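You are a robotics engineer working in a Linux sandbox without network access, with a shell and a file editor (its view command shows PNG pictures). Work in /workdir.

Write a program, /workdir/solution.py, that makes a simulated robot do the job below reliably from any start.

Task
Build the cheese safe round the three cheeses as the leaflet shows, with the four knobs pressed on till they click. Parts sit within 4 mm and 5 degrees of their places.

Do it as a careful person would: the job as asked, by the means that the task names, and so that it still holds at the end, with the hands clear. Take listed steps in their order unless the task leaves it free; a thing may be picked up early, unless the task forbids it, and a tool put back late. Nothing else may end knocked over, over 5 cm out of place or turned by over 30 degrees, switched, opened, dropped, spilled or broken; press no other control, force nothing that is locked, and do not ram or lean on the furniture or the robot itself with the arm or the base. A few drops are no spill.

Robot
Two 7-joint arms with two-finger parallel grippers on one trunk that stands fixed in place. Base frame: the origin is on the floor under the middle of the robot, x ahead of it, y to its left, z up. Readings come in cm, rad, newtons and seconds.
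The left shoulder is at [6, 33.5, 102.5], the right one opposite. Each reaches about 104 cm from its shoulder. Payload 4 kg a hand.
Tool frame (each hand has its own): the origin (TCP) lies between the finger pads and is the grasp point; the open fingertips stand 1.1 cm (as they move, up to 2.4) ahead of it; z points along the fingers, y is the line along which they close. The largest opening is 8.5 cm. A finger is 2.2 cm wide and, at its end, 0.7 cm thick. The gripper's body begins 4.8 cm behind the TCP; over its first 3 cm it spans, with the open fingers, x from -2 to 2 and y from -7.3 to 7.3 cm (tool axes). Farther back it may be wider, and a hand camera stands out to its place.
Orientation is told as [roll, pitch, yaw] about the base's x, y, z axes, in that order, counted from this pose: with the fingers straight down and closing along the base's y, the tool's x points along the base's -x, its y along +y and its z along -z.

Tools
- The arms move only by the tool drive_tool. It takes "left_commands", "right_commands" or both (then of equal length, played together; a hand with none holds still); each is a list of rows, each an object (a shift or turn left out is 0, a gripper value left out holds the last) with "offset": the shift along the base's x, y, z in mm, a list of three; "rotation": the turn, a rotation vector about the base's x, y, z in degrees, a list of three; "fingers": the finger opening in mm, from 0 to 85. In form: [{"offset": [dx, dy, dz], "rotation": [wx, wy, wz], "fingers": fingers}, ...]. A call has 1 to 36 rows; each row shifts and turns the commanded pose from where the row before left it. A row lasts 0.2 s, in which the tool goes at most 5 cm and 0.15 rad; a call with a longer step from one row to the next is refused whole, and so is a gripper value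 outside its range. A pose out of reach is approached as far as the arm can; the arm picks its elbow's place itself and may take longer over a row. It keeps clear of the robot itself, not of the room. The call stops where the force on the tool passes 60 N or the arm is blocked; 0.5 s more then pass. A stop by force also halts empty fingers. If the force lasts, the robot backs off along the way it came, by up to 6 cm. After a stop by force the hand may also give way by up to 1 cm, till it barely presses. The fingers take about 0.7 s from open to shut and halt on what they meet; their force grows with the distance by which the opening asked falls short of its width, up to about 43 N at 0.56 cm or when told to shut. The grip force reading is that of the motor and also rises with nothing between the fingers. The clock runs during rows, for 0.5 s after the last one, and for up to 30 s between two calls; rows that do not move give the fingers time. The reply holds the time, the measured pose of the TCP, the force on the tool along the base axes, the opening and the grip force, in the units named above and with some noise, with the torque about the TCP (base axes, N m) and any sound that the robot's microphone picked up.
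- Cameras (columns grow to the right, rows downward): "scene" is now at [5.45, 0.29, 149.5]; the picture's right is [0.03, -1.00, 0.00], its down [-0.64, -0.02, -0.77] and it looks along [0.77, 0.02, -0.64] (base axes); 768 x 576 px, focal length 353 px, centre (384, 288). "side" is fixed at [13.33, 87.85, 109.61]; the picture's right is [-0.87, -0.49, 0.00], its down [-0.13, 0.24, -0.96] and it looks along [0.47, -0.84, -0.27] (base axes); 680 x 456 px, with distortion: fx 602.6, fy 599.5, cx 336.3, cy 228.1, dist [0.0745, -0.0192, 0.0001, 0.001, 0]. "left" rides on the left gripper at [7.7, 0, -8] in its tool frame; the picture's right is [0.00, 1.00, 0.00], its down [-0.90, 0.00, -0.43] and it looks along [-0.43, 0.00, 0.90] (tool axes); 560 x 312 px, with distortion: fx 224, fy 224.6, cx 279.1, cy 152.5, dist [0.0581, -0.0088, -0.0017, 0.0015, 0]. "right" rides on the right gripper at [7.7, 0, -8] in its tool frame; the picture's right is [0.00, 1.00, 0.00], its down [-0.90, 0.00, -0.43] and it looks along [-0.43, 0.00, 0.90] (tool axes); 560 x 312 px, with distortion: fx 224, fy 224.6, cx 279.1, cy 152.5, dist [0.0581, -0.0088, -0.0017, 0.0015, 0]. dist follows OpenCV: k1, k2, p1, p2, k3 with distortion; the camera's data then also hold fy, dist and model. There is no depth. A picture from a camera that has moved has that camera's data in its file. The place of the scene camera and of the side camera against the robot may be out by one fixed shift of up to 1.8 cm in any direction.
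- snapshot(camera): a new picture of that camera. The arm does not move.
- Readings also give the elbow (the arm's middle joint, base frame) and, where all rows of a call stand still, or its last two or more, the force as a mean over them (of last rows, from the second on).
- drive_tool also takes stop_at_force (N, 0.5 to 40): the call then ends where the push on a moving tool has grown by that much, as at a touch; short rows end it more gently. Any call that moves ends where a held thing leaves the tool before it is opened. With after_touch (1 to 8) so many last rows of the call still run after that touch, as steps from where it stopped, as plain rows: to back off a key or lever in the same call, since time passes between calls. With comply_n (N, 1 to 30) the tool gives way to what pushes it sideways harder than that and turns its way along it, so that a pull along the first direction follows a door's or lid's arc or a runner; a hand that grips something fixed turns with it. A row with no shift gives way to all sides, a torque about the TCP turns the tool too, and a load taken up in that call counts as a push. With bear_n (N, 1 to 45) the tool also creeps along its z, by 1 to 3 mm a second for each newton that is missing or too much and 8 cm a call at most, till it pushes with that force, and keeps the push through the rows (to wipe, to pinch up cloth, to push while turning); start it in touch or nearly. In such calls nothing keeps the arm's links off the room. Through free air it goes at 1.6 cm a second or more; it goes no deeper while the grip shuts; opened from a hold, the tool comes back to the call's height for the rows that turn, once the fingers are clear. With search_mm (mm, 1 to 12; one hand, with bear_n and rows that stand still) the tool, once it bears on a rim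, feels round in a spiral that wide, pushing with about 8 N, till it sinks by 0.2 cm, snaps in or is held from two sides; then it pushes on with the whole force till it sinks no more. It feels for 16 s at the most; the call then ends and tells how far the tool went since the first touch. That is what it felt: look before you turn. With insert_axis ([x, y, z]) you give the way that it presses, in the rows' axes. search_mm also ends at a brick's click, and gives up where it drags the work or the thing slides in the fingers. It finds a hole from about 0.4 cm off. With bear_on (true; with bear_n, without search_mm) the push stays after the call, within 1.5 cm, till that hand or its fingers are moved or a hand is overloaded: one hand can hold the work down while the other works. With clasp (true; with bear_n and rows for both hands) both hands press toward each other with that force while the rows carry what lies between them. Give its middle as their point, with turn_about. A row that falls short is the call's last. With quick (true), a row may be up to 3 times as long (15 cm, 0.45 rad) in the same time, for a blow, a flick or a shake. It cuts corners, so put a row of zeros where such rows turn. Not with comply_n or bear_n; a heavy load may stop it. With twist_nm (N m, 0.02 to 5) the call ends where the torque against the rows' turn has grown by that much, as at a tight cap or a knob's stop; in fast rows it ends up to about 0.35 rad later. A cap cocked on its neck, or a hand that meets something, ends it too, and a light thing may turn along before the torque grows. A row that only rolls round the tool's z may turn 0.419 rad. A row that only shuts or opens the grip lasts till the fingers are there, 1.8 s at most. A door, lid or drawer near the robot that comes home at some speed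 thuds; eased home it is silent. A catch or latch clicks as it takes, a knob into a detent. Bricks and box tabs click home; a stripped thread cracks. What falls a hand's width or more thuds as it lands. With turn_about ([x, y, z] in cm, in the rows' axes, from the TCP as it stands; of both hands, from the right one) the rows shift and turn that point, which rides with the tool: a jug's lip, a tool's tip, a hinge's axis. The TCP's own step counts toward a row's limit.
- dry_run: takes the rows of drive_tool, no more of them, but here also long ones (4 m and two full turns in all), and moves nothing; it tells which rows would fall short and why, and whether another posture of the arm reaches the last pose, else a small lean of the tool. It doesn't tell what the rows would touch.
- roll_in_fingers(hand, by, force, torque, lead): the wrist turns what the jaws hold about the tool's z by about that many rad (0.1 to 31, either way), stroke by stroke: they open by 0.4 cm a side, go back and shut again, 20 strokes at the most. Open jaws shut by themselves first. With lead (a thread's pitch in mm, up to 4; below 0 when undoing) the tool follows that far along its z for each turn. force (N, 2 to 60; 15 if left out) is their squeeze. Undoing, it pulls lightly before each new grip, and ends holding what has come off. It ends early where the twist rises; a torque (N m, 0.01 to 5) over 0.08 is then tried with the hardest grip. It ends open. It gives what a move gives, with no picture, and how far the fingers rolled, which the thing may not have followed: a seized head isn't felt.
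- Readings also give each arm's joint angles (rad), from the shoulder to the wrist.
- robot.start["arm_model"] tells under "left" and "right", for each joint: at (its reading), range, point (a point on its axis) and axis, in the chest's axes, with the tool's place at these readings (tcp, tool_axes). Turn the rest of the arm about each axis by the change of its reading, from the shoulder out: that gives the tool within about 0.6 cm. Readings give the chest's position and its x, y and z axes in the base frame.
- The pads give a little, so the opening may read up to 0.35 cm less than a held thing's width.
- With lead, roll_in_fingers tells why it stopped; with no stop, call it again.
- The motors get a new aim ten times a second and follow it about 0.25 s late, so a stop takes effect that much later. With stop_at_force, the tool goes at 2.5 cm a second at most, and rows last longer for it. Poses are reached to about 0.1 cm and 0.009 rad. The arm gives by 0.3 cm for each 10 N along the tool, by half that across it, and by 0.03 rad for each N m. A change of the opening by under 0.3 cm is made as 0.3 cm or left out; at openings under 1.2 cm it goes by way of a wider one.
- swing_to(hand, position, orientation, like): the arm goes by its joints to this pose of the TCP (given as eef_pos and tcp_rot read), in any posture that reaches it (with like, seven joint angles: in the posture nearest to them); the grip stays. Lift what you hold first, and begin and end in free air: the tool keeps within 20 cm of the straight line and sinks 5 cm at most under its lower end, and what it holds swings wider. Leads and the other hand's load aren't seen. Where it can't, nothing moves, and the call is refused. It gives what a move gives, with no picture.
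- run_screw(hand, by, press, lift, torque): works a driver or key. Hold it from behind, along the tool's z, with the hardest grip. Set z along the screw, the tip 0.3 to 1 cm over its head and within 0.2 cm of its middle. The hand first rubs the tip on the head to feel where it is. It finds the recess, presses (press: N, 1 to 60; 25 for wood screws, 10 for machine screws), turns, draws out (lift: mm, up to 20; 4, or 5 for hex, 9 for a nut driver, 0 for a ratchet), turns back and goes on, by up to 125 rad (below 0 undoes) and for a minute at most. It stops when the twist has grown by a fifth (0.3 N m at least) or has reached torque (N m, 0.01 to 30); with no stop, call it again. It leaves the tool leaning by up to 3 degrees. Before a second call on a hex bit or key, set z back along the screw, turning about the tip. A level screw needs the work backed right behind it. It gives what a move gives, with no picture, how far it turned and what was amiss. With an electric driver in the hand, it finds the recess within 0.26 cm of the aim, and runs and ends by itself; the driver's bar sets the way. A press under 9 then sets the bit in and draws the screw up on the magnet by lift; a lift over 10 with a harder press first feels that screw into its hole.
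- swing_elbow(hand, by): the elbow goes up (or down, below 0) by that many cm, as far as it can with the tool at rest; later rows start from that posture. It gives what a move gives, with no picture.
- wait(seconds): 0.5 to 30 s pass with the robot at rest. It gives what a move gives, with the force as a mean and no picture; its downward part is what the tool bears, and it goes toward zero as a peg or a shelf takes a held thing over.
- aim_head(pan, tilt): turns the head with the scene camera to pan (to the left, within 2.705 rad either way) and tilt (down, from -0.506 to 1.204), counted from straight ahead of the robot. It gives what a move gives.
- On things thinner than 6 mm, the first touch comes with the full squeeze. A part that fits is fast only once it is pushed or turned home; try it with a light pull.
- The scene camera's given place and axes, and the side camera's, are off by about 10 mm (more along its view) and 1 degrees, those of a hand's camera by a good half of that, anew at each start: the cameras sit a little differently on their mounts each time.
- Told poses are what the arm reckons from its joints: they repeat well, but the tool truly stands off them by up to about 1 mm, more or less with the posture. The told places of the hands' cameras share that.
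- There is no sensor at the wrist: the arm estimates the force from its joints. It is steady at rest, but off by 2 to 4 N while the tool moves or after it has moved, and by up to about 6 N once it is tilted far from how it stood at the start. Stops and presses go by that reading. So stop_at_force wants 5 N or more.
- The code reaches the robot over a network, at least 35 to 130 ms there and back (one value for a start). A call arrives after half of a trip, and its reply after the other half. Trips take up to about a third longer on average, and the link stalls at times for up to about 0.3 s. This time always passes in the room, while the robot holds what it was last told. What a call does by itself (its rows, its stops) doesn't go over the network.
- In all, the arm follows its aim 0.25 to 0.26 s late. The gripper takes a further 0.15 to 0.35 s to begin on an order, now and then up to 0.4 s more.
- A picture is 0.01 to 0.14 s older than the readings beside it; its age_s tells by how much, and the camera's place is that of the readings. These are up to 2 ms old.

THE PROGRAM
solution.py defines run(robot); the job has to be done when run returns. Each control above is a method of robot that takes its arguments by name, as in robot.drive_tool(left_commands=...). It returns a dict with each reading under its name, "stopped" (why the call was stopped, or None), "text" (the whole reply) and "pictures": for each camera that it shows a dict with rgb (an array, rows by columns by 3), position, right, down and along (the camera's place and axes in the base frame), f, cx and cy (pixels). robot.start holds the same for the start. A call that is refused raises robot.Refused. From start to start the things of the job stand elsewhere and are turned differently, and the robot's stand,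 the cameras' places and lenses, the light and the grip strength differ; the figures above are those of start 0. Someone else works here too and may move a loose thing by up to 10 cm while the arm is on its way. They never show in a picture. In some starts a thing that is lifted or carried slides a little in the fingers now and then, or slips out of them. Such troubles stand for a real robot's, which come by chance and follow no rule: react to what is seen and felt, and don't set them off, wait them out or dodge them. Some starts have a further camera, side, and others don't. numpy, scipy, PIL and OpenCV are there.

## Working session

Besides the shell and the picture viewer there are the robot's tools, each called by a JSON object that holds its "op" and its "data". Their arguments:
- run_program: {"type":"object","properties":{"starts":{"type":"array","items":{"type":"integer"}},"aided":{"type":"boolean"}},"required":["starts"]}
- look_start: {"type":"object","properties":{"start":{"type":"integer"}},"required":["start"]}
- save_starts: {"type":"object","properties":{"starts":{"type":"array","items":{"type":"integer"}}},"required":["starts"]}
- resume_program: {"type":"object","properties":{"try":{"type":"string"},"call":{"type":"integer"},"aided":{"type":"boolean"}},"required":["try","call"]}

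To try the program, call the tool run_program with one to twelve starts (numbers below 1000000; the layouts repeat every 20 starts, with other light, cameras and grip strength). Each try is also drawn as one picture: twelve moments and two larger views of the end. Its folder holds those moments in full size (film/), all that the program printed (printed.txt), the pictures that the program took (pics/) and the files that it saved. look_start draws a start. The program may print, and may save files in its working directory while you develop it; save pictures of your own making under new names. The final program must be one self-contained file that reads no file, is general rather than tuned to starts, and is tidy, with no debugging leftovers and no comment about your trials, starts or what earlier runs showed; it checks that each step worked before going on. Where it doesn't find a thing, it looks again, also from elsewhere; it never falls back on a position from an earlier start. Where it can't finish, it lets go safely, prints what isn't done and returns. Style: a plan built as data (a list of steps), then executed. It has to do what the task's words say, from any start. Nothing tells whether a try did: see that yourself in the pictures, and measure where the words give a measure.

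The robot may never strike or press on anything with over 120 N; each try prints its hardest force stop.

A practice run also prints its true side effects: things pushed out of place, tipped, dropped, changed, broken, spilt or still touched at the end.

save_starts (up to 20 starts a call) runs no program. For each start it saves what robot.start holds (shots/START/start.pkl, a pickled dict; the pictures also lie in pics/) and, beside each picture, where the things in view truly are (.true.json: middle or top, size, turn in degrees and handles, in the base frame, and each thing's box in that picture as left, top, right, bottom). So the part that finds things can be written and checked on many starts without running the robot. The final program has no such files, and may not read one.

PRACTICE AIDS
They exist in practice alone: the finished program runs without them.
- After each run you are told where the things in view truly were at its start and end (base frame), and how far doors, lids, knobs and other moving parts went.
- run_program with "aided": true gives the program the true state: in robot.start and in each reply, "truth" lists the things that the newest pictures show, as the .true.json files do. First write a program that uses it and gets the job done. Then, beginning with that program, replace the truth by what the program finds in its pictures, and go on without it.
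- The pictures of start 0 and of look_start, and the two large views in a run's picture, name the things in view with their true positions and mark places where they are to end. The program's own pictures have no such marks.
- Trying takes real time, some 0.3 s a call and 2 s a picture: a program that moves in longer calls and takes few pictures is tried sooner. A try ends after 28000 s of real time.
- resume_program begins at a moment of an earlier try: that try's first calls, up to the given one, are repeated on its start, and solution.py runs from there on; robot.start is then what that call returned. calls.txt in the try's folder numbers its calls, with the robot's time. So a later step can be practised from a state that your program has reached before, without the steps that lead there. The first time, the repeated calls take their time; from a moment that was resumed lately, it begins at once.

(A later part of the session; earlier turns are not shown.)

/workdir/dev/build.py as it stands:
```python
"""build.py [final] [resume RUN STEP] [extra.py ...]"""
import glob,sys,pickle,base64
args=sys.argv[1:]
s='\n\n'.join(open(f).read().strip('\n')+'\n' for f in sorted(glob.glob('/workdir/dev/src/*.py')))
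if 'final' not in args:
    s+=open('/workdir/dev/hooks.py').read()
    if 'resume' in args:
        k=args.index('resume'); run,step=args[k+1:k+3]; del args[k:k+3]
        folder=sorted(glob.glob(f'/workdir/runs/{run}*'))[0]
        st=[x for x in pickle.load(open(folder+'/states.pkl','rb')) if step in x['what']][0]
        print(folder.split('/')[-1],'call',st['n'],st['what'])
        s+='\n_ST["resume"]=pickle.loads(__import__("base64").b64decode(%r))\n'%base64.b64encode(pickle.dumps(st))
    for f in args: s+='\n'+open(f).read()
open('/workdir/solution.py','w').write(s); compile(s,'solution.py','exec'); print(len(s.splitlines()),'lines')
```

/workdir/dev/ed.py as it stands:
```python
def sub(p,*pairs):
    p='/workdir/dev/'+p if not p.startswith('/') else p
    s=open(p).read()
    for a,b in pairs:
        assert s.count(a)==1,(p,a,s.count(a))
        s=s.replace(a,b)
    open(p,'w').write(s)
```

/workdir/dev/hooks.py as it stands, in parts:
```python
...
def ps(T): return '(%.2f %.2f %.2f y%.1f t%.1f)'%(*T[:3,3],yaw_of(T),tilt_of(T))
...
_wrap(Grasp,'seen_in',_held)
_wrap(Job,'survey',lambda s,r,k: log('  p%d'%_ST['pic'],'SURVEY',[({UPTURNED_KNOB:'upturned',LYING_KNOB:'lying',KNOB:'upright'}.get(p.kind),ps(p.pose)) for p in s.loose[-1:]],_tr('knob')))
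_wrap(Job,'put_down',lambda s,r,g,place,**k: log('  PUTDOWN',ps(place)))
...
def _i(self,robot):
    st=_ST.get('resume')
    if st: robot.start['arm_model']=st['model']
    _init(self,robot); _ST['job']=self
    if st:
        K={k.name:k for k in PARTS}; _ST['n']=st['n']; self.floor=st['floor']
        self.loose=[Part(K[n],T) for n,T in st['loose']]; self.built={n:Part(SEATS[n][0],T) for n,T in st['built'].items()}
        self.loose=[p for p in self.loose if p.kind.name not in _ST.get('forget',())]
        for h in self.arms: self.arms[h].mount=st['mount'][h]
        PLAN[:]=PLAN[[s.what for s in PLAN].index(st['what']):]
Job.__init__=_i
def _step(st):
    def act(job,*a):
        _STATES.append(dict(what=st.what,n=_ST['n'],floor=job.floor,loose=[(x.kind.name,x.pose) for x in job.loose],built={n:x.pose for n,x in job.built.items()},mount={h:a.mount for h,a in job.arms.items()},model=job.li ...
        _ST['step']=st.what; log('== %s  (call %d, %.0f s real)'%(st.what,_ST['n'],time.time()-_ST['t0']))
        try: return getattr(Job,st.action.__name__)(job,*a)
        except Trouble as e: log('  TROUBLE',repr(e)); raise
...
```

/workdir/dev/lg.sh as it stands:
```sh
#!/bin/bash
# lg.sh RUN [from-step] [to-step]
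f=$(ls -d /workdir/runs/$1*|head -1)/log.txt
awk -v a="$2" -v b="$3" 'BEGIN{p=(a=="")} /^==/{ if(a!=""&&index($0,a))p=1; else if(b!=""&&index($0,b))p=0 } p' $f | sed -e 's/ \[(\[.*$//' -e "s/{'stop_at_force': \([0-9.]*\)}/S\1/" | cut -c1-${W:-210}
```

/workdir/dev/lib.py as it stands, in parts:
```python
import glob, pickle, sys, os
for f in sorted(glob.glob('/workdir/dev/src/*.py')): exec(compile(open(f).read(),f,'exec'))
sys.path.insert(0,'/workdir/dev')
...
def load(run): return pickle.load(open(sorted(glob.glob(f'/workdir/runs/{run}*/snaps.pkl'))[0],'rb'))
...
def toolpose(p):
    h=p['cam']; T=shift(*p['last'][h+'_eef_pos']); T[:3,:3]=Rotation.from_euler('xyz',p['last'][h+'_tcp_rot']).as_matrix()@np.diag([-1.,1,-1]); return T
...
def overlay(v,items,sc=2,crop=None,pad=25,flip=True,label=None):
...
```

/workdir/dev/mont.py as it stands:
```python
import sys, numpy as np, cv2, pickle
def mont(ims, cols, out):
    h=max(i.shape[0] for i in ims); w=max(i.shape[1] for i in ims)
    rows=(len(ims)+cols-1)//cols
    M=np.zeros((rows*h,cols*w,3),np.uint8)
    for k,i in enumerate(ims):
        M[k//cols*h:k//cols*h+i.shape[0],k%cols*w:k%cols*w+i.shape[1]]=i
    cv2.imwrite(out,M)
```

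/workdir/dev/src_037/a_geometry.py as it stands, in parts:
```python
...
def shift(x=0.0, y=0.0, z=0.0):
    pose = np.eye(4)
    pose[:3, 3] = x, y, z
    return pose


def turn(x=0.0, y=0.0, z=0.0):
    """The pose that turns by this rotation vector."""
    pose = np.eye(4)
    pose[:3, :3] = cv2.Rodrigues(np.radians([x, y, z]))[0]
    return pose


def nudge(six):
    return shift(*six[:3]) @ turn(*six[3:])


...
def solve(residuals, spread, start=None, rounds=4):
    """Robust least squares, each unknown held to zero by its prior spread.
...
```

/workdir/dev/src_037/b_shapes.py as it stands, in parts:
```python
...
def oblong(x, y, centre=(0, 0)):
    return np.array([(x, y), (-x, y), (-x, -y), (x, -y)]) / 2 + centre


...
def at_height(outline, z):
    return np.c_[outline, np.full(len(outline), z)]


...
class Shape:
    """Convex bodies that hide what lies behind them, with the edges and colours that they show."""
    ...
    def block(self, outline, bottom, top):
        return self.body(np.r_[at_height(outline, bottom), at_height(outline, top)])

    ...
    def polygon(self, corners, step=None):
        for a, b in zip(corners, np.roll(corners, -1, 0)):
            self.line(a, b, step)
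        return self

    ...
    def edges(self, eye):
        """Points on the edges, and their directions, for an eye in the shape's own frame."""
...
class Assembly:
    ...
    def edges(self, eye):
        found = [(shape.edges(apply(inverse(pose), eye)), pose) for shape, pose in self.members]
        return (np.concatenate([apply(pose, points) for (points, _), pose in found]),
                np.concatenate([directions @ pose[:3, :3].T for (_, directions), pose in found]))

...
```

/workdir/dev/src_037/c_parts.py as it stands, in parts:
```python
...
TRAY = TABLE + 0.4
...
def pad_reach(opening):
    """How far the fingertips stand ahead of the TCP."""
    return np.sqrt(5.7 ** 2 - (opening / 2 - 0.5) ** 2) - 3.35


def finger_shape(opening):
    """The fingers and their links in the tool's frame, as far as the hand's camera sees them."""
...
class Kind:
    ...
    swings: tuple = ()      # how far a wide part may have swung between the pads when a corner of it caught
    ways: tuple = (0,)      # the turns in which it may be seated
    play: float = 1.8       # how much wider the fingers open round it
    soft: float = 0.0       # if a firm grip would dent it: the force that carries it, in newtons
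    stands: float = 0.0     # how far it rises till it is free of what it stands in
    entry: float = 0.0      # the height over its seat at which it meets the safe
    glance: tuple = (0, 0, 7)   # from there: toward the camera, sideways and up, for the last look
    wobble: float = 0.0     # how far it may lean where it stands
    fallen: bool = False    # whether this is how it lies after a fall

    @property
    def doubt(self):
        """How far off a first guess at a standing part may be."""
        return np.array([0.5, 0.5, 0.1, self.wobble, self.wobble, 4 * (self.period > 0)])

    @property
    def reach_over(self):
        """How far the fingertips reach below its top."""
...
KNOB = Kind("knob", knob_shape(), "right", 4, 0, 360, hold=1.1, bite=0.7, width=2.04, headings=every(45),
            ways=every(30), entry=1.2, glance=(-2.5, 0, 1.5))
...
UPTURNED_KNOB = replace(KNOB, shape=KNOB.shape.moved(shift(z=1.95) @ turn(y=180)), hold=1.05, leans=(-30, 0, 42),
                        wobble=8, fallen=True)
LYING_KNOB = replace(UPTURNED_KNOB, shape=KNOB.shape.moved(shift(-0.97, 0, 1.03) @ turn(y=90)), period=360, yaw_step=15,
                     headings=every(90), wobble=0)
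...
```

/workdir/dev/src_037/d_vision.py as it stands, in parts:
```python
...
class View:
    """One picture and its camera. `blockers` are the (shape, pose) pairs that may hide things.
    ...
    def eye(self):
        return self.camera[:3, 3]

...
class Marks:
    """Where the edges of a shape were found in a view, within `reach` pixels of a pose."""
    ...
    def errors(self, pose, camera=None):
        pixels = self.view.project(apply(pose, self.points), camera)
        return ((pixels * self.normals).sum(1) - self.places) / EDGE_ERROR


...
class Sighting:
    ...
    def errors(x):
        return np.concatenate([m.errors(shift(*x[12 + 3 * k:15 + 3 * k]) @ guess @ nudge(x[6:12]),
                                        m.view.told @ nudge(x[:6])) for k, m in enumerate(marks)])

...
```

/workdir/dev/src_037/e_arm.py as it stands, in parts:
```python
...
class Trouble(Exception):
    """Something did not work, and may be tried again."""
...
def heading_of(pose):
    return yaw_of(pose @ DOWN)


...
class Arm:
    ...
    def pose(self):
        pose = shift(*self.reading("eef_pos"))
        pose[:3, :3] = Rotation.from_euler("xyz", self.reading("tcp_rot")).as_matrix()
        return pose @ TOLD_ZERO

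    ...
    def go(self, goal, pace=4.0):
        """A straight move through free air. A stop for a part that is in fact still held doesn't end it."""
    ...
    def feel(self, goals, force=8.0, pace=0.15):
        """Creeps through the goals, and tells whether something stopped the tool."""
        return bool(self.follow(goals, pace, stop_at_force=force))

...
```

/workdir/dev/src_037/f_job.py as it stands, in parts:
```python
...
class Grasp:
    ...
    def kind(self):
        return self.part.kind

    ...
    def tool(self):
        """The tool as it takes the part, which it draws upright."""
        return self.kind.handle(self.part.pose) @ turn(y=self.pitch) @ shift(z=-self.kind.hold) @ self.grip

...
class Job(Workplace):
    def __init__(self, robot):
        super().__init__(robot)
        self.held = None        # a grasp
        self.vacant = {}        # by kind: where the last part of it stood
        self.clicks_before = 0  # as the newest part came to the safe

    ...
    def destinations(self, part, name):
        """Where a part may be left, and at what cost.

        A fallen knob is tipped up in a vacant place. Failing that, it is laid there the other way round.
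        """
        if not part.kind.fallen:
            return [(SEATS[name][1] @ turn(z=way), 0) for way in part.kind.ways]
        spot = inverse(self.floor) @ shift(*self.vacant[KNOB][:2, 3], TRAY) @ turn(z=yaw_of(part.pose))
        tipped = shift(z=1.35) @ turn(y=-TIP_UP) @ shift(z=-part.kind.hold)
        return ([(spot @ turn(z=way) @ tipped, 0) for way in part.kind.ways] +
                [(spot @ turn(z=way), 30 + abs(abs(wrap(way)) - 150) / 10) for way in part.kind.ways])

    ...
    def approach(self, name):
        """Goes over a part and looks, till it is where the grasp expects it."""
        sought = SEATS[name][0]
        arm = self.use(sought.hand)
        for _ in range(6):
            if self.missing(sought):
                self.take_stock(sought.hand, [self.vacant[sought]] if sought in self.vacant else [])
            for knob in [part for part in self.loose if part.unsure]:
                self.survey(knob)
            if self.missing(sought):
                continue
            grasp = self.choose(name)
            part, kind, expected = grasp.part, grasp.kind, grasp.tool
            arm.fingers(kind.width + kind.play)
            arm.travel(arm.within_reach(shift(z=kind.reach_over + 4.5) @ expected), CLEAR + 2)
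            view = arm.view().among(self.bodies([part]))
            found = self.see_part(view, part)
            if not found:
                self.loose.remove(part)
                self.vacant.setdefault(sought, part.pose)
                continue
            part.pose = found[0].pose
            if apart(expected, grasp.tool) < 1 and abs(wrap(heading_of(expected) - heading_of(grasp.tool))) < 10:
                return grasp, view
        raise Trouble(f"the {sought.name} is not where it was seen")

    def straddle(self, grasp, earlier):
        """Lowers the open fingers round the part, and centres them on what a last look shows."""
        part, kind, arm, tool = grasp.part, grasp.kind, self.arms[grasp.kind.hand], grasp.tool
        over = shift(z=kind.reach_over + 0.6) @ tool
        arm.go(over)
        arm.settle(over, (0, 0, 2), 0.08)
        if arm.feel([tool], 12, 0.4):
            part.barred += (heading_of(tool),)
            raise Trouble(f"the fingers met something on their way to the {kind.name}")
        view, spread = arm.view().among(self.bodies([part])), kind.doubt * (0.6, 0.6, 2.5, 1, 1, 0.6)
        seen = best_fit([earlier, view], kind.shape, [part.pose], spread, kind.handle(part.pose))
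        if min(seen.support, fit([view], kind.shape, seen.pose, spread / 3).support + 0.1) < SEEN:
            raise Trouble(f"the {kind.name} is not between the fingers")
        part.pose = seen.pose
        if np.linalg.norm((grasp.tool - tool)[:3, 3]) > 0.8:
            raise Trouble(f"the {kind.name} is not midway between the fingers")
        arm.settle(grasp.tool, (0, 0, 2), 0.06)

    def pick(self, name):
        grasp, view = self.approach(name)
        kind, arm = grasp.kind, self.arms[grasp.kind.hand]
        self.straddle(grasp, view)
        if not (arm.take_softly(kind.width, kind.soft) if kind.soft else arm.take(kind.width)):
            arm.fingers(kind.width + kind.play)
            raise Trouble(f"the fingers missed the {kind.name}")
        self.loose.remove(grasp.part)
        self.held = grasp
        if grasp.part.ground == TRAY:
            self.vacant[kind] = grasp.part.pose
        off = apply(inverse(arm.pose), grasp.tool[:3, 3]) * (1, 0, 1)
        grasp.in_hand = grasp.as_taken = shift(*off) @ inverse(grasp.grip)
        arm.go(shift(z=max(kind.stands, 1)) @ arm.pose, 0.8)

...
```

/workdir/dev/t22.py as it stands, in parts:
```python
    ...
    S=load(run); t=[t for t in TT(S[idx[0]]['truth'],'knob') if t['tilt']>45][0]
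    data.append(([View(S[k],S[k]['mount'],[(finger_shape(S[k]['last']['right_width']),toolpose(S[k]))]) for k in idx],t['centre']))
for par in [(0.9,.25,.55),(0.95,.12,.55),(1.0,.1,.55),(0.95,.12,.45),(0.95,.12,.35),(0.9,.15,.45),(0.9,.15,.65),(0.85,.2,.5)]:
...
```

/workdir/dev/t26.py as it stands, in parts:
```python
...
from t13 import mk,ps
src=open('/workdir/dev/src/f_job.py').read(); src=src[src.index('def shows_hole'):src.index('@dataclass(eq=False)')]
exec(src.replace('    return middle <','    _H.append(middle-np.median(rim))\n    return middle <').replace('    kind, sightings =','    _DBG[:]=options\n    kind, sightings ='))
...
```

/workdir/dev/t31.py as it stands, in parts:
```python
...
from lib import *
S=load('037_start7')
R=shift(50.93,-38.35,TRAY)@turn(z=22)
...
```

View /workdir/view/a.png

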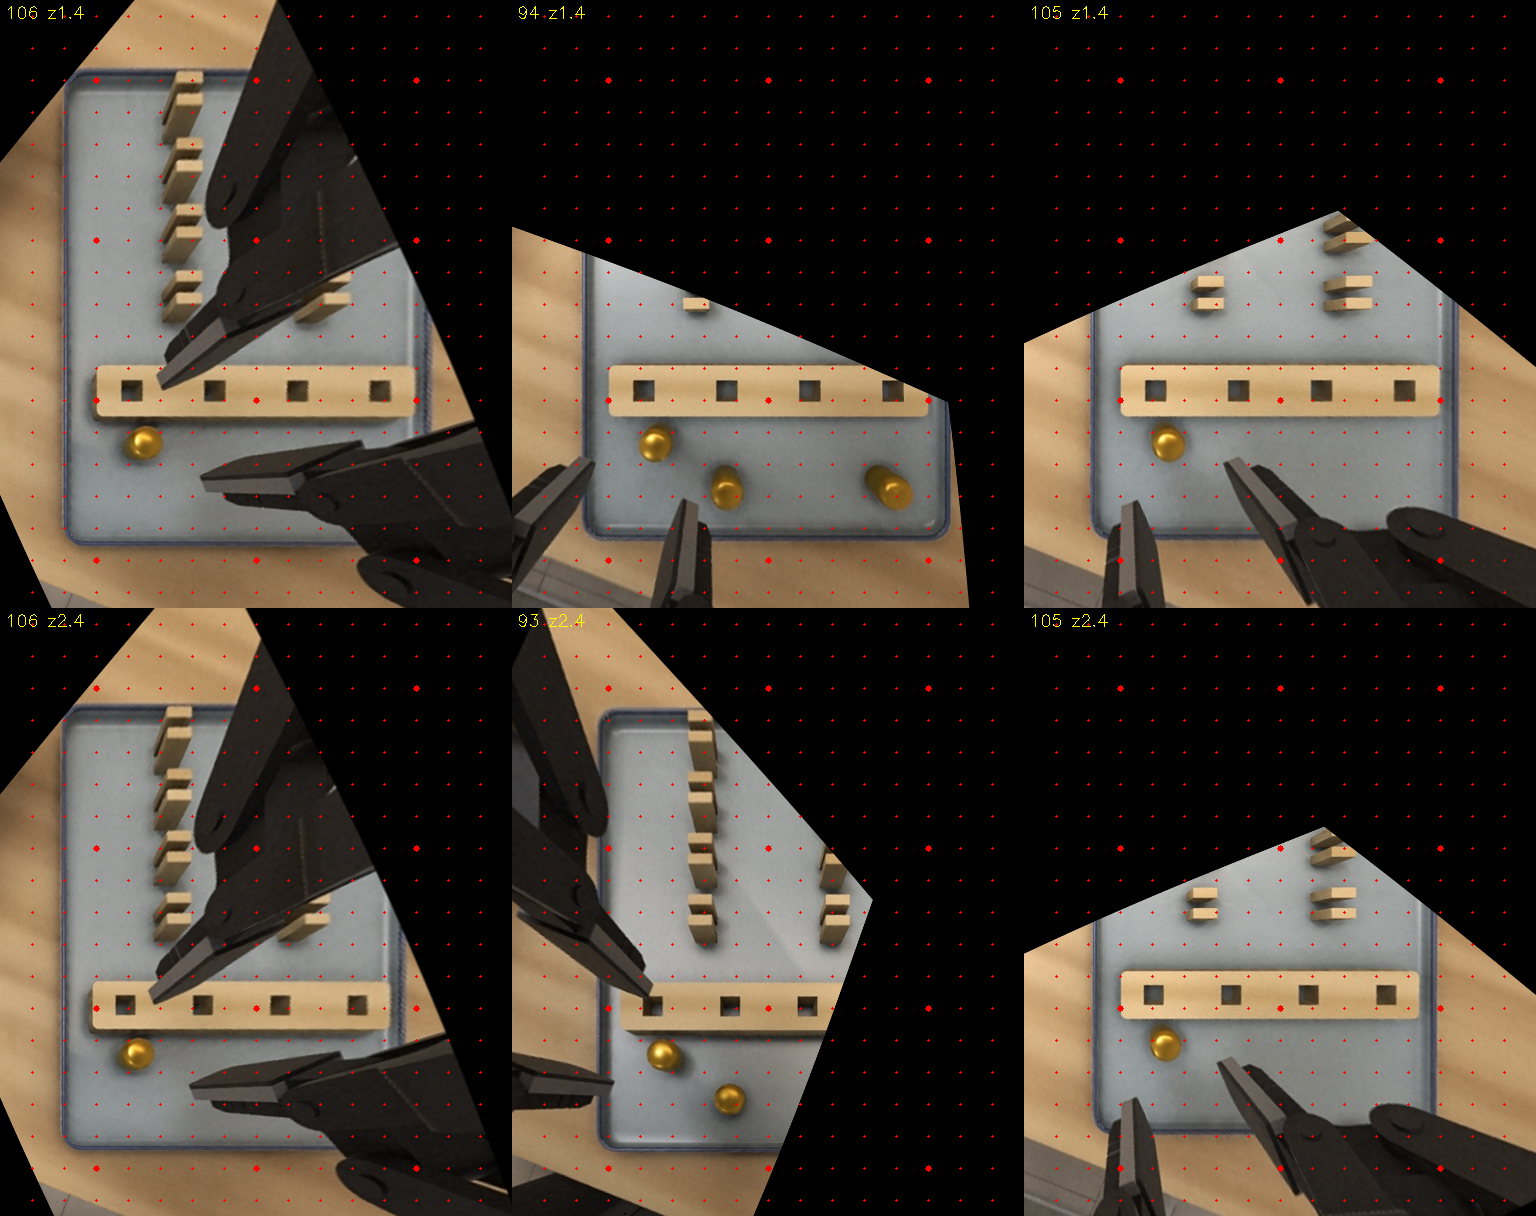

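```bash
cd /workdir; cat > dev/t32.py <<'E'
import sys; sys.path.insert(0,'/workdir/dev')
from lib import *
S=load('037_start7')
R=shift(50.93,-38.35,TRAY)@turn(z=22)@shift(0.6)
ks=[93,94,95,105,106,107,108,100,101]
V=[View(S[k],S[k]['mount'],[(finger_shape(S[k]['last']['right_width']),toolpose(S[k]))]) for k in ks]
def shape(q):
    L,W,H,hole,cx,cy,cw,cl,ch,gap,x0,x1,ry,rh=q
    s=Shape(0.8).block(oblong(W,L),0,H).polygon(at_height(oblong(W,L),H))
    for y in (-7.8,-2.6,2.6,7.8): s.polygon(at_height(oblong(hole,hole,(0,y)),H),0.4)
    for k in range(4):
        for y in (cy,-cy):
            for d in (gap,-gap):
                o=oblong(cw,cl,(cx+4*k+d,y)); s.block(o,0,ch).polygon(at_height(o,ch),0.5)
    s.polygon(at_height(oblong(x1-x0,2*ry,((x0+x1)/2,0)),rh),1.5)
    return s
q=np.array([20,3.2,1.4,1.3,6.1,4.2,.7,1.6,2.3,.7,-9.4,20.3,11.5,.7]); P=np.zeros(6)
for it in range(6):
    s=shape(q); M=[Marks(v,s,R@nudge(P),4 if it<2 else 2) for v in V]
    base=s.edges(np.zeros(3))[0]
    idx=[[int(np.argmin(np.linalg.norm(base-p,axis=1))) for p in m.points] for m in M]
    dq=[]
    for j in range(len(q)):
        b=shape(q+np.eye(len(q))[j]*1e-4).edges(np.zeros(3))[0]; dq.append((b-base)/1e-4)
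    dq=np.array(dq)
    def err(x):
        pts=base+np.tensordot(x[6:],dq,1); out=[]
        for m,i in zip(M,idx): m.points=pts[i]; out.append(m.errors(R@nudge(P+x[:6])))
        return np.concatenate(out)
    x=solve(err,[.3,.3,0,0,0,1]+[.3]*len(q),rounds=6); P+=x[:6]; q=q+x[6:]
    print(P,q.round(2),np.median(abs(err(x))))
s=shape(q)
mont([overlay(v,[(s,R@nudge(P))],sc=1.6) for v in (V[0],V[3],V[4],V[7])],2,'/workdir/view/a.png')
E
python3 dev/t32.py; for r in 037_start4 037_start16 037_start7; do echo $r; W=170 dev/lg.sh $r "left panel" "back right knob" | grep -E "==|near|twoview|choose|squeeze"; done
```

```text
[-0.026 -0.034  0.     0.     0.    -0.082] [20.03  3.2   1.34  1.33  6.04  4.16  0.66  1.59  2.34  0.67 -9.44 19.83 11.52  0.82] 0.9853647763189883
[-0.026 -0.036  0.     0.     0.    -0.078] [20.03  3.2   1.34  1.33  6.03  4.17  0.65  1.57  2.33  0.65 -9.49 19.67 11.53  0.83] 0.5196532523807491
[-0.026 -0.036  0.     0.     0.    -0.077] [20.03  3.2   1.34  1.33  6.03  4.18  0.64  1.58  2.32  0.65 -9.51 19.69 11.54  0.81] 0.47227709311265187
[-0.026 -0.037  0.     0.     0.    -0.073] [20.03  3.2   1.33  1.33  6.03  4.17  0.64  1.57  2.32  0.65 -9.52 19.71 11.54  0.8 ] 0.46918511086965964
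[-0.026 -0.036  0.     0.     0.    -0.075] [20.03  3.2   1.33  1.33  6.03  4.18  0.64  1.57  2.32  0.65 -9.52 19.71 11.55  0.8 ] 0.4654424949940221
[-0.026 -0.036  0.     0.     0.    -0.078] [20.03  3.2   1.34  1.33  6.03  4.17  0.64  1.58  2.32  0.65 -9.52 19.72 11.56  0.79] 0.4650904771604587
037_start4
== slide in the left panel  (call 434, 462 s real)
  choose (63.20 -35.72 74.48 y-6.1 t6.1) pick h84 lean 0 pitch 0 -> h2 cost 0.2
  p61 near panel [0.08 0.03 -0.06 | 0.0 0.0 -0.1] 0.83 (64.41 -35.98 74.37 y-6.2 t1.6)
  p62 twoview [0.00 -0.01 0.03 | 0.3 0.3 0.0] 0.87 (64.36 -35.94 74.39 y-6.2 t1.2) last 0.87
    squeeze #451 0.000 -> w 0.48 F 24.4 [64.3, -35.78, 85.28]
== slide in the back panel  (call 471, 494 s real)
  choose (68.24 -36.23 74.42 y-6.2 t0.4) pick h84 lean 15 pitch 0 -> h92 cost 3.0
  p66 near panel [0.03 -0.01 0.02 | 0.0 0.0 0.0] 0.90 (68.37 -36.29 74.44 y-6.2 t1.1)
  p67 twoview [0.00 -0.01 0.06 | 0.7 -0.1 -0.0] 0.93 (68.40 -36.19 74.50 y-6.2 t1.1) last 0.92
    squeeze #486 0.000 -> w 0.48 F 24.5 [68.16, -36.68, 85.52]
== slide in the right panel  (call 506, 530 s real)
  choose (72.30 -36.68 74.43 y-6.3 t0.9) pick h84 lean 5 pitch 0 -> h2 cost 1.2
  p71 near panel [0.03 -0.05 -0.00 | 0.0 0.0 -0.0] 0.90 (72.41 -36.77 74.43 y-6.3 t1.4)
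  p72 twoview [-0.01 0.00 -0.09 | -0.9 -0.2 -0.1] 0.86 (72.42 -36.92 74.35 y-6.4 t2.1) last 0.81
    squeeze #521 0.000 -> w 0.48 F 24.7 [72.22, -36.8, 85.25]
== put on the roof  (call 540, 563 s real)
  choose (70.68 23.41 74.44 y-18.7 t0.0) pick h71 lean 0 pitch 0 -> h92 cost 0.6
  choose (70.68 23.41 74.44 y-18.7 t0.0) pick h-19 lean 0 pitch 0 -> h2 cost 0.9
  p77 near roof [-0.02 -0.04 -0.03 | 0.0 0.0 -0.0] 0.81 (70.64 23.38 74.40 y-18.7 t0.0)
  p78 twoview [-0.00 -0.01 0.01 | 0.0 0.0 -0.0] 0.92 (70.64 23.37 74.41 y-18.8 t0.0) last 0.90
    squeeze #565 0.000 -> w 3.00 F 26.7 [70.63, 23.32, 78.66]
== slide in the door  (call 585, 602 s real)
  choose (76.45 -36.96 74.40 y-5.8 t1.6) pick h84 lean 0 pitch -6 -> h92 cost 7.1
  p81 near door [0.13 -0.05 0.01 | 0.0 0.0 -0.3] 0.83 (76.14 -37.26 74.43 y-6.2 t3.4)
  p82 twoview [0.02 0.00 0.01 | 0.1 -0.2 -0.2] 0.78 (76.20 -37.26 74.43 y-6.4 t3.2) last 0.80
    squeeze #601 0.000 -> w 0.52 F 24.7 [76.71, -37.11, 88.62]
== press on the back left knob  (call 621, 646 s real)
  choose (52.81 -26.68 74.38 y-0.0 t0.0) pick h-0 lean 10 pitch 0 -> h3 cost 2.0
  p86 near knob [1.43 -0.16 -0.12 | 0.0 0.0 0.0] 0.72 (54.24 -26.84 74.26 y-0.0 t0.0)
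  choose (54.24 -26.84 74.26 y-0.0 t0.0) pick h-0 lean 10 pitch 0 -> h3 cost 2.0
  p87 near knob [0.02 -0.00 0.10 | 0.0 0.0 0.0] 0.70 (54.27 -26.85 74.36 y-0.0 t0.0)
  p88 twoview [0.05 -0.00 0.07 | 0.0 0.0 0.0] 0.74 (54.32 -26.85 74.43 y-0.0 t0.0) last 0.77
    squeeze #641 0.000 -> w 2.08 F 26.6 [54.04, -26.82, 77.26]
037_start16
== slide in the left panel  (call 434, 435 s real)
  choose (60.75 -30.38 74.40 y1.0 t0.7) pick h-89 lean 5 pitch 0 -> h-3 cost 1.2
  p61 near panel [0.04 0.02 0.00 | 0.0 0.0 -0.3] 0.85 (61.05 -30.36 74.41 y0.7 t0.9)
  p62 twoview [0.02 0.01 0.08 | -0.2 -0.6 0.1] 0.83 (61.16 -30.38 74.49 y0.8 t1.5) last 0.88
    squeeze #450 0.000 -> w 0.48 F 22.2 [60.91, -30.21, 85.32]
== slide in the back panel  (call 470, 467 s real)
  choose (64.90 -30.39 74.37 y0.9 t0.3) pick h91 lean 10 pitch 0 -> h87 cost 2.0
  p66 near panel [-0.01 -0.05 0.07 | 0.0 0.0 0.0] 0.92 (64.76 -30.41 74.44 y0.9 t0.7)
  p67 twoview [0.01 0.00 0.09 | 0.8 0.1 -0.0] 0.92 (64.76 -30.28 74.53 y0.9 t1.1) last 0.91
    squeeze #489 0.000 -> w 0.48 F 22.8 [64.88, -30.71, 85.63]
== slide in the right panel  (call 508, 498 s real)
  choose (68.92 -30.31 74.42 y0.9 t0.3) pick h-89 lean 0 pitch 0 -> h-3 cost 0.2
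  p71 near panel [0.02 0.02 0.05 | 0.0 0.0 -0.3] 0.79 (68.96 -30.33 74.48 y0.6 t0.6)
  p72 twoview [-0.01 -0.02 0.09 | -0.5 0.4 -0.0] 0.79 (68.88 -30.42 74.57 y0.6 t1.0) last 0.75
    squeeze #523 0.000 -> w 0.48 F 22.6 [68.95, -30.29, 85.27]
== put on the roof  (call 543, 533 s real)
  choose (64.95 28.38 74.41 y-15.8 t0.0) pick h74 lean 0 pitch 0 -> h87 cost 0.0
  choose (64.95 28.38 74.41 y-15.8 t0.0) pick h-16 lean 0 pitch 0 -> h-2 cost 0.0
  p77 near roof [-0.01 -0.08 -0.03 | 0.0 0.0 -0.0] 0.81 (64.92 28.31 74.38 y-15.8 t0.0)
  p78 twoview [0.00 -0.01 0.02 | 0.0 0.0 -0.0] 0.93 (64.92 28.30 74.40 y-15.8 t0.0) last 0.91
    squeeze #566 0.000 -> w 3.00 F 24.8 [64.92, 28.33, 78.69]
== slide in the door  (call 584, 570 s real)
  choose (73.04 -30.24 74.41 y0.9 t2.0) pick h91 lean 0 pitch 0 -> h88 cost 0.8
  p81 near door [0.10 -0.07 -0.10 | 0.0 0.0 -0.0] 0.81 (72.97 -30.54 74.32 y0.9 t3.0)
  p82 twoview [0.01 0.05 0.24 | 1.6 0.7 -0.0] 0.85 (72.83 -30.12 74.56 y0.9 t3.5) last 0.91
    squeeze #602 0.000 -> w 0.53 F 22.3 [73.48, -30.3, 88.8]
== slide in the door  (call 614, 589 s real)
  choose (72.83 -30.12 74.56 y0.9 t3.5) pick h91 lean 0 pitch 0 -> h88 cost 1.1
  p84 near door [0.65 -0.02 -0.16 | 0.0 0.0 -0.1] 0.84 (73.44 -30.29 74.41 y0.7 t3.7)
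  p85 twoview [-0.02 0.02 0.01 | -0.2 1.9 -0.0] 0.85 (73.00 -30.31 74.45 y0.7 t5.6) last 0.85
    squeeze #627 0.000 -> w 0.53 F 22.6 [74.16, -30.21, 88.63]
== press on the back left knob  (call 652, 629 s real)
  choose (48.36 -22.79 74.38 y-0.0 t0.0) pick h45 lean 10 pitch 0 -> h42 cost 2.0
  p89 near knob [1.03 -0.01 -0.00 | 0.0 0.0 0.0] 0.68 (49.39 -22.79 74.38 y-0.0 t0.0)
  choose (49.39 -22.79 74.38 y-0.0 t0.0) pick h45 lean 10 pitch 0 -> h42 cost 2.0
  p90 near knob [-0.03 -0.01 -0.00 | 0.0 0.0 0.0] 0.74 (49.37 -22.80 74.38 y-0.0 t0.0)
  p91 twoview [0.03 0.01 0.05 | 0.0 0.0 0.0] 0.75 (49.40 -22.80 74.42 y-0.0 t0.0) last 0.73
    squeeze #669 0.000 -> w 2.09 F 24.8 [49.16, -23.03, 77.25]
037_start7
== slide in the left panel  (call 417, 403 s real)
  choose (60.45 -34.62 74.38 y21.7 t0.4) pick h-68 lean 5 pitch 0 -> h-15 cost 1.1
  p58 near panel [-0.03 0.03 -0.04 | 0.0 0.0 -0.0] 0.94 (60.42 -34.48 74.34 y21.7 t0.8)
  p59 twoview [0.02 -0.02 0.04 | -0.1 -1.4 0.0] 0.95 (60.66 -34.42 74.39 y21.7 t2.0) last 0.94
    squeeze #435 0.000 -> w 0.48 F 35.9 [60.33, -34.45, 85.28]
== slide in the back panel  (call 453, 436 s real)
  choose (55.96 -36.44 74.43 y21.8 t4.6) pick h112 lean 5 pitch 0 -> h75 cost 1.1
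  p63 near panel [0.05 -0.01 -0.00 | 0.0 0.0 0.0] 0.93 (56.66 -36.05 74.39 y21.8 t0.2)
  p64 twoview [-0.01 -0.00 0.03 | -0.1 -0.2 0.0] 0.91 (56.69 -36.05 74.42 y21.8 t0.3) last 0.86
    squeeze #468 0.000 -> w 0.48 F 36.1 [56.77, -36.2, 85.3]
== slide in the right panel  (call 494, 472 s real)
  choose (64.16 -33.12 74.38 y21.6 t0.4) pick h-68 lean 0 pitch -3 -> h-15 cost 3.1
  p69 near panel [-0.01 0.04 -0.11 | 0.0 0.0 0.1] 0.93 (64.27 -32.85 74.27 y21.7 t1.8)
  p70 twoview [0.00 -0.01 0.06 | -0.2 0.8 0.1] 0.88 (64.18 -32.93 74.33 y21.9 t1.0) last 0.89
    squeeze #509 0.000 -> w 0.51 F 36.0 [63.95, -33.11, 85.11]
== put on the roof  (call 533, 508 s real)
  choose (60.19 27.22 74.41 y4.0 t0.0) pick h4 lean 0 pitch 0 -> h-15 cost 0.0
  choose (60.19 27.22 74.41 y4.0 t0.0) pick h4 lean 0 pitch 0 -> h-15 cost 0.0
  p75 near roof [-0.03 -0.09 -0.03 | 0.0 0.0 0.1] 0.78 (60.17 27.13 74.38 y4.1 t0.0)
  p76 twoview [-0.01 -0.00 0.02 | 0.0 0.0 0.0] 0.88 (60.17 27.13 74.40 y4.1 t0.0) last 0.86
    squeeze #554 0.000 -> w 3.01 F 38.5 [60.23, 27.23, 78.73]
== slide in the door  (call 573, 542 s real)
  choose (67.89 -31.57 74.36 y21.9 t2.3) pick h112 lean 0 pitch 0 -> h75 cost 0.1
  p79 near door [0.33 -0.08 0.03 | 0.0 0.0 -0.2] 0.70 (68.67 -31.16 74.38 y21.6 t1.0)
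  p80 twoview [-0.07 0.06 0.14 | 0.4 3.9 0.1] 0.84 (67.75 -31.37 74.55 y21.6 t4.0) last 0.89
    squeeze #588 0.000 -> w 0.51 F 36.1 [68.59, -31.38, 88.64]
== press on the back left knob  (call 612, 590 s real)
  choose (46.18 -43.06 74.38 y-0.0 t0.0) pick h45 lean 10 pitch 0 -> h60 cost 2.0
  p84 near knob [0.41 0.13 -0.03 | 0.0 0.0 0.0] 0.77 (46.59 -42.93 74.35 y-0.0 t0.0)
  p85 twoview [0.03 0.01 0.06 | 0.0 0.0 0.0] 0.80 (46.61 -42.92 74.41 y-0.0 t0.0) last 0.81
    squeeze #627 0.000 -> w 2.03 F 38.8 [46.44, -43.13, 77.33]
```

View /workdir/view/a.png

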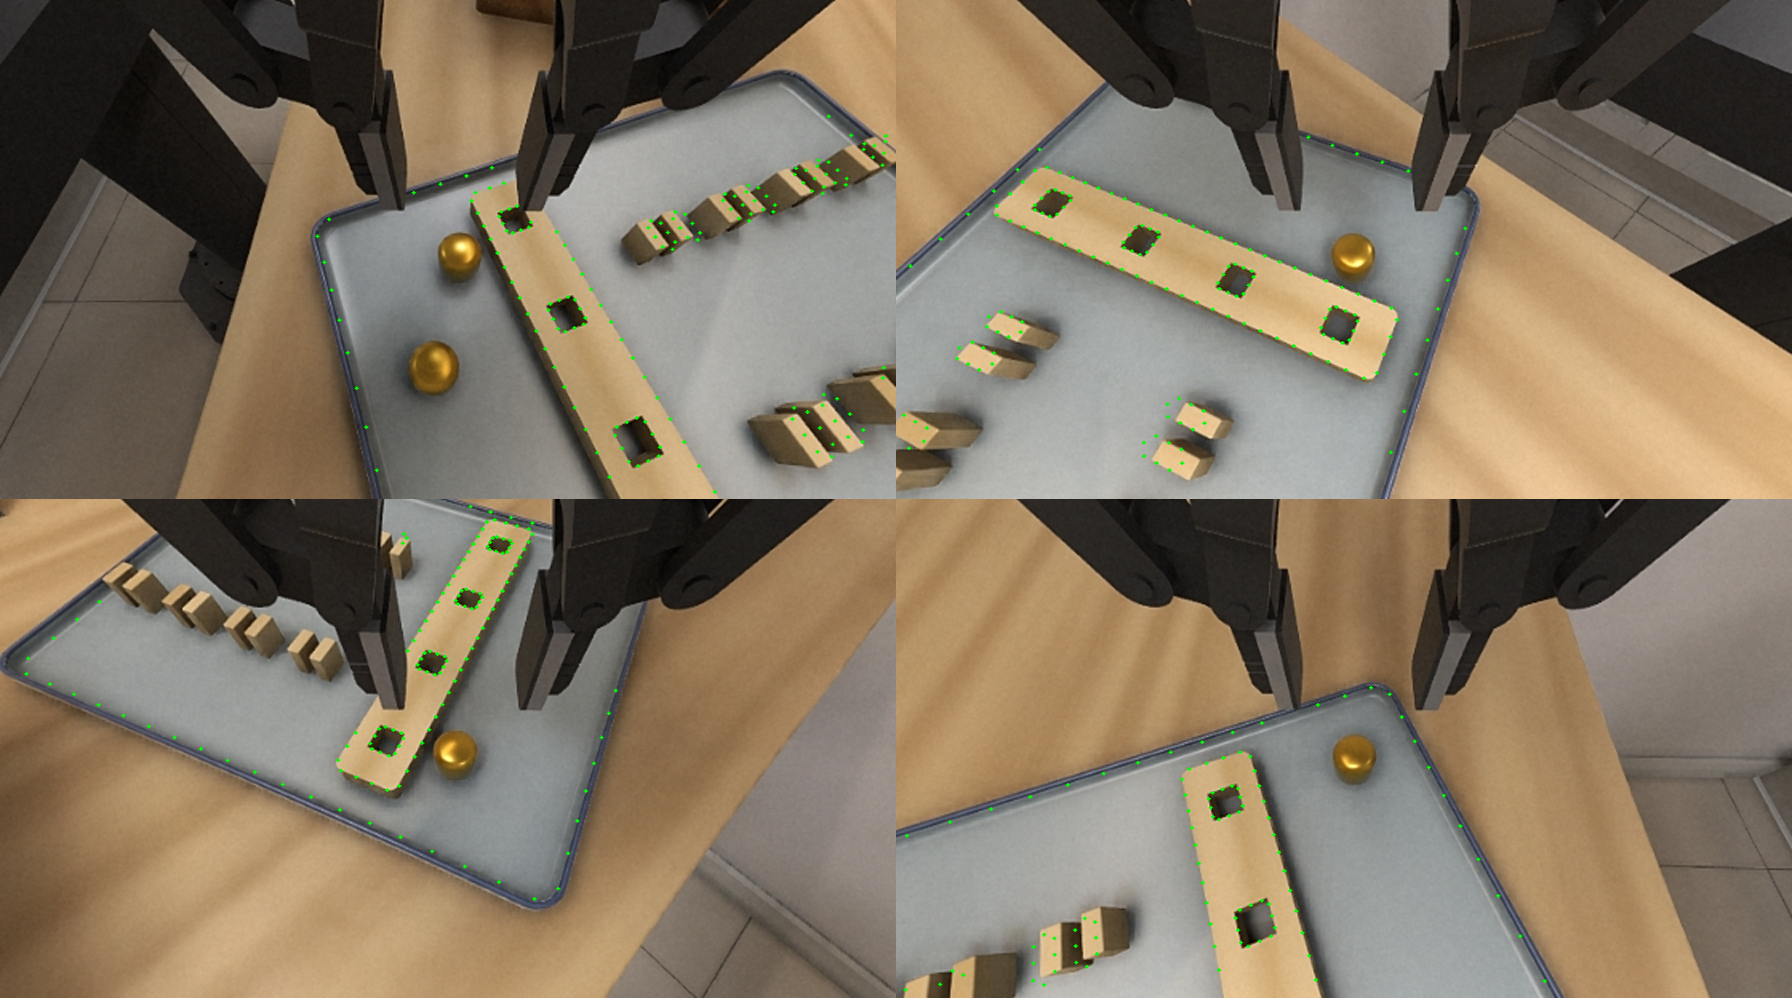

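```bash
cd /workdir
python3 - <<'E'
import sys; sys.path.insert(0,'dev')
from ed import sub
sub('src/c_parts.py',
("""    fallen: bool = False    # whether this is how it lies after a fall
""","""    fallen: bool = False    # whether it has to be put right on the tray first
    hemmed: bool = False    # whether it lies against something, so that the fingers may only get at its top
"""))
sub('src/f_job.py',
("""        if arm.feel([tool], 12, 0.4):
            part.barred += (heading_of(tool),)
            raise Trouble(f"the fingers met something on their way to the {kind.name}")
""","""        if arm.feel([tool], 12, 0.4):
            part.barred += (heading_of(tool),)
            short = arm.pose[2, 3] - tool[2, 3] + pad_reach(kind.width) - pad_reach(kind.width + kind.play)
            if not kind.hemmed or short > kind.reach_over - 0.25:
                if kind.name == KNOB.name:
                    part.kind = replace(kind, leans=(0,), fallen=True, hemmed=True)
                raise Trouble(f"the fingers met something on their way to the {kind.name}")
            grasp.grip, tool = shift(z=short + 0.03) @ grasp.grip, shift(z=short + 0.03) @ tool
            arm.go(shift(z=0.1) @ tool)
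"""))
E
python3 dev/build.py resume 037_start7 "front right knob"
```

```text
037_start7 call 810 press on the front right knob
1829 lines
```

```bash
cd /workdir; python3 - <<'E'
import sys; sys.path.insert(0,'dev')
from ed import sub
sub('src/f_job.py',
("""        self.vacant = {}        # by kind: where the last part of it stood
""","""        self.vacant = {}        # by name of a kind: where the first part of it was taken from
"""),
("shift(*self.vacant[KNOB][:2, 3], TRAY)","shift(*self.vacant.get(KNOB.name, part.pose)[:2, 3], TRAY)"),
("[self.vacant[sought]] if sought in self.vacant else []","[self.vacant[sought.name]] if sought.name in self.vacant else []"),
("self.vacant.setdefault(sought, part.pose)","self.vacant.setdefault(sought.name, part.pose)"),
("""        if grasp.part.ground == TRAY:
            self.vacant[kind] = grasp.part.pose
""","""        self.vacant.setdefault(kind.name, grasp.part.pose)
"""))
sub('hooks.py',
("        for h in self.arms: self.arms[h].mount=st['mount'][h]\n","        for h in self.arms: self.arms[h].mount=st['mount'][h]\n        self.vacant=dict(st.get('vacant') or _ST.get('vacant',{})); self.knob_fell=st.get('fell',False)\n        for p in self.loose: p.unsure=p.kind is KNOB and (self.knob_fell or _ST.get('unsure',False))\n"),
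("what=st.what,n=_ST['n'],","what=st.what,n=_ST['n'],vacant=dict(job.vacant),fell=job.knob_fell,"),
("({UPTURNED_KNOB:'upturned',LYING_KNOB:'lying',KNOB:'upright'}.get(p.kind),ps(p.pose))","({UPTURNED_KNOB:'upturned',LYING_KNOB:'lying',KNOB:'upright'}.get(p.kind),ps(p.pose))"))
E
echo "_ST['vacant']={'knob':shift(44.75,-38.0,TRAY)}" > dev/x_v.py; python3 dev/build.py resume 037_start7 "front right knob" dev/x_v.py
```

```text
037_start7 call 810 press on the front right knob
1832 lines
```

{"op": "resume_program", "data": {"try": "037_start7", "call": 810, "aided": true}}

```text
start 7: the program ran to its end; ended at 1199 s after 113 calls; force stops 0; side effects: none; picture: runs/038_start7/film.png
truly, at the start (base frame, cm): cheese safe floor middle [58.5, -4.9, 75.3], turned -105.0 degrees; grooved post middle [48.0, -31.1, 81.4], turned -68.0 degrees; grooved post middle [50.0, -35.9, 81.4], turned 22.0 degrees; grooved post middle [51.9, -40.8, 81.4], turned -68.0 degrees; grooved post middle [53.8, -45.6, 81.4], turned 22.0 degrees; gauze panel middle [56.6, -36.1, 79.3], turned -68.0 degrees; gauze panel middle [60.3, -34.6, 79.3], turned -68.0 degrees; gauze panel middle [64.0, -33.1, 79.3], turned -68.0 degrees; sliding gauze door middle [68.0, -31.6, 81.1], turned -68.0 degrees; small camembert middle [44.0, 33.3, 75.7], turned 4.0 degrees; blue cheese wedge middle [44.5, 25.6, 76.0], turned 4.0 degrees; waxed gouda block middle [45.0, 18.7, 75.7], turned 4.0 degrees; cheese safe roof middle [60.2, 27.0, 76.5], turned -86.0 degrees; brass knob middle [42.3, -33.4, 75.4], turned -68.0 degrees; brass knob middle [44.2, -38.2, 75.4], turned -68.0 degrees; brass knob middle [46.1, -43.1, 75.4], turned -68.0 degrees
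truly, at the end (base frame, cm): cheese safe floor middle [58.5, -4.9, 75.3], turned -105.0 degrees; grooved post middle [67.4, 0.1, 81.9], turned -15.0 degrees; grooved post middle [53.5, 3.9, 81.9], turned 74.0 degrees; grooved post middle [63.6, -13.8, 81.9], turned -105.0 degrees; grooved post middle [49.7, -10.0, 81.9], turned 165.0 degrees; gauze panel middle [65.6, -6.8, 81.5], turned -105.0 degrees; gauze panel middle [60.4, 2.0, 81.5], turned -15.0 degrees; gauze panel middle [56.7, -11.9, 81.5], turned -15.0 degrees; sliding gauze door middle [51.6, -3.1, 83.3], turned -105.0 degrees; small camembert middle [61.6, -2.8, 77.9], turned 18.0 degrees; blue cheese wedge middle [60.0, -8.9, 78.2], turned -16.0 degrees; waxed gouda block middle [55.2, -4.1, 77.9], turned 75.0 degrees; cheese safe roof middle [58.5, -4.9, 88.7], turned -105.0 degrees; brass knob middle [49.0, -10.4, 88.9], turned 125.0 degrees; brass knob middle [64.0, -14.5, 88.9], turned -83.0 degrees; brass knob middle [68.1, 0.6, 88.9], turned -54.0 degrees
The cheese safe is built.
```

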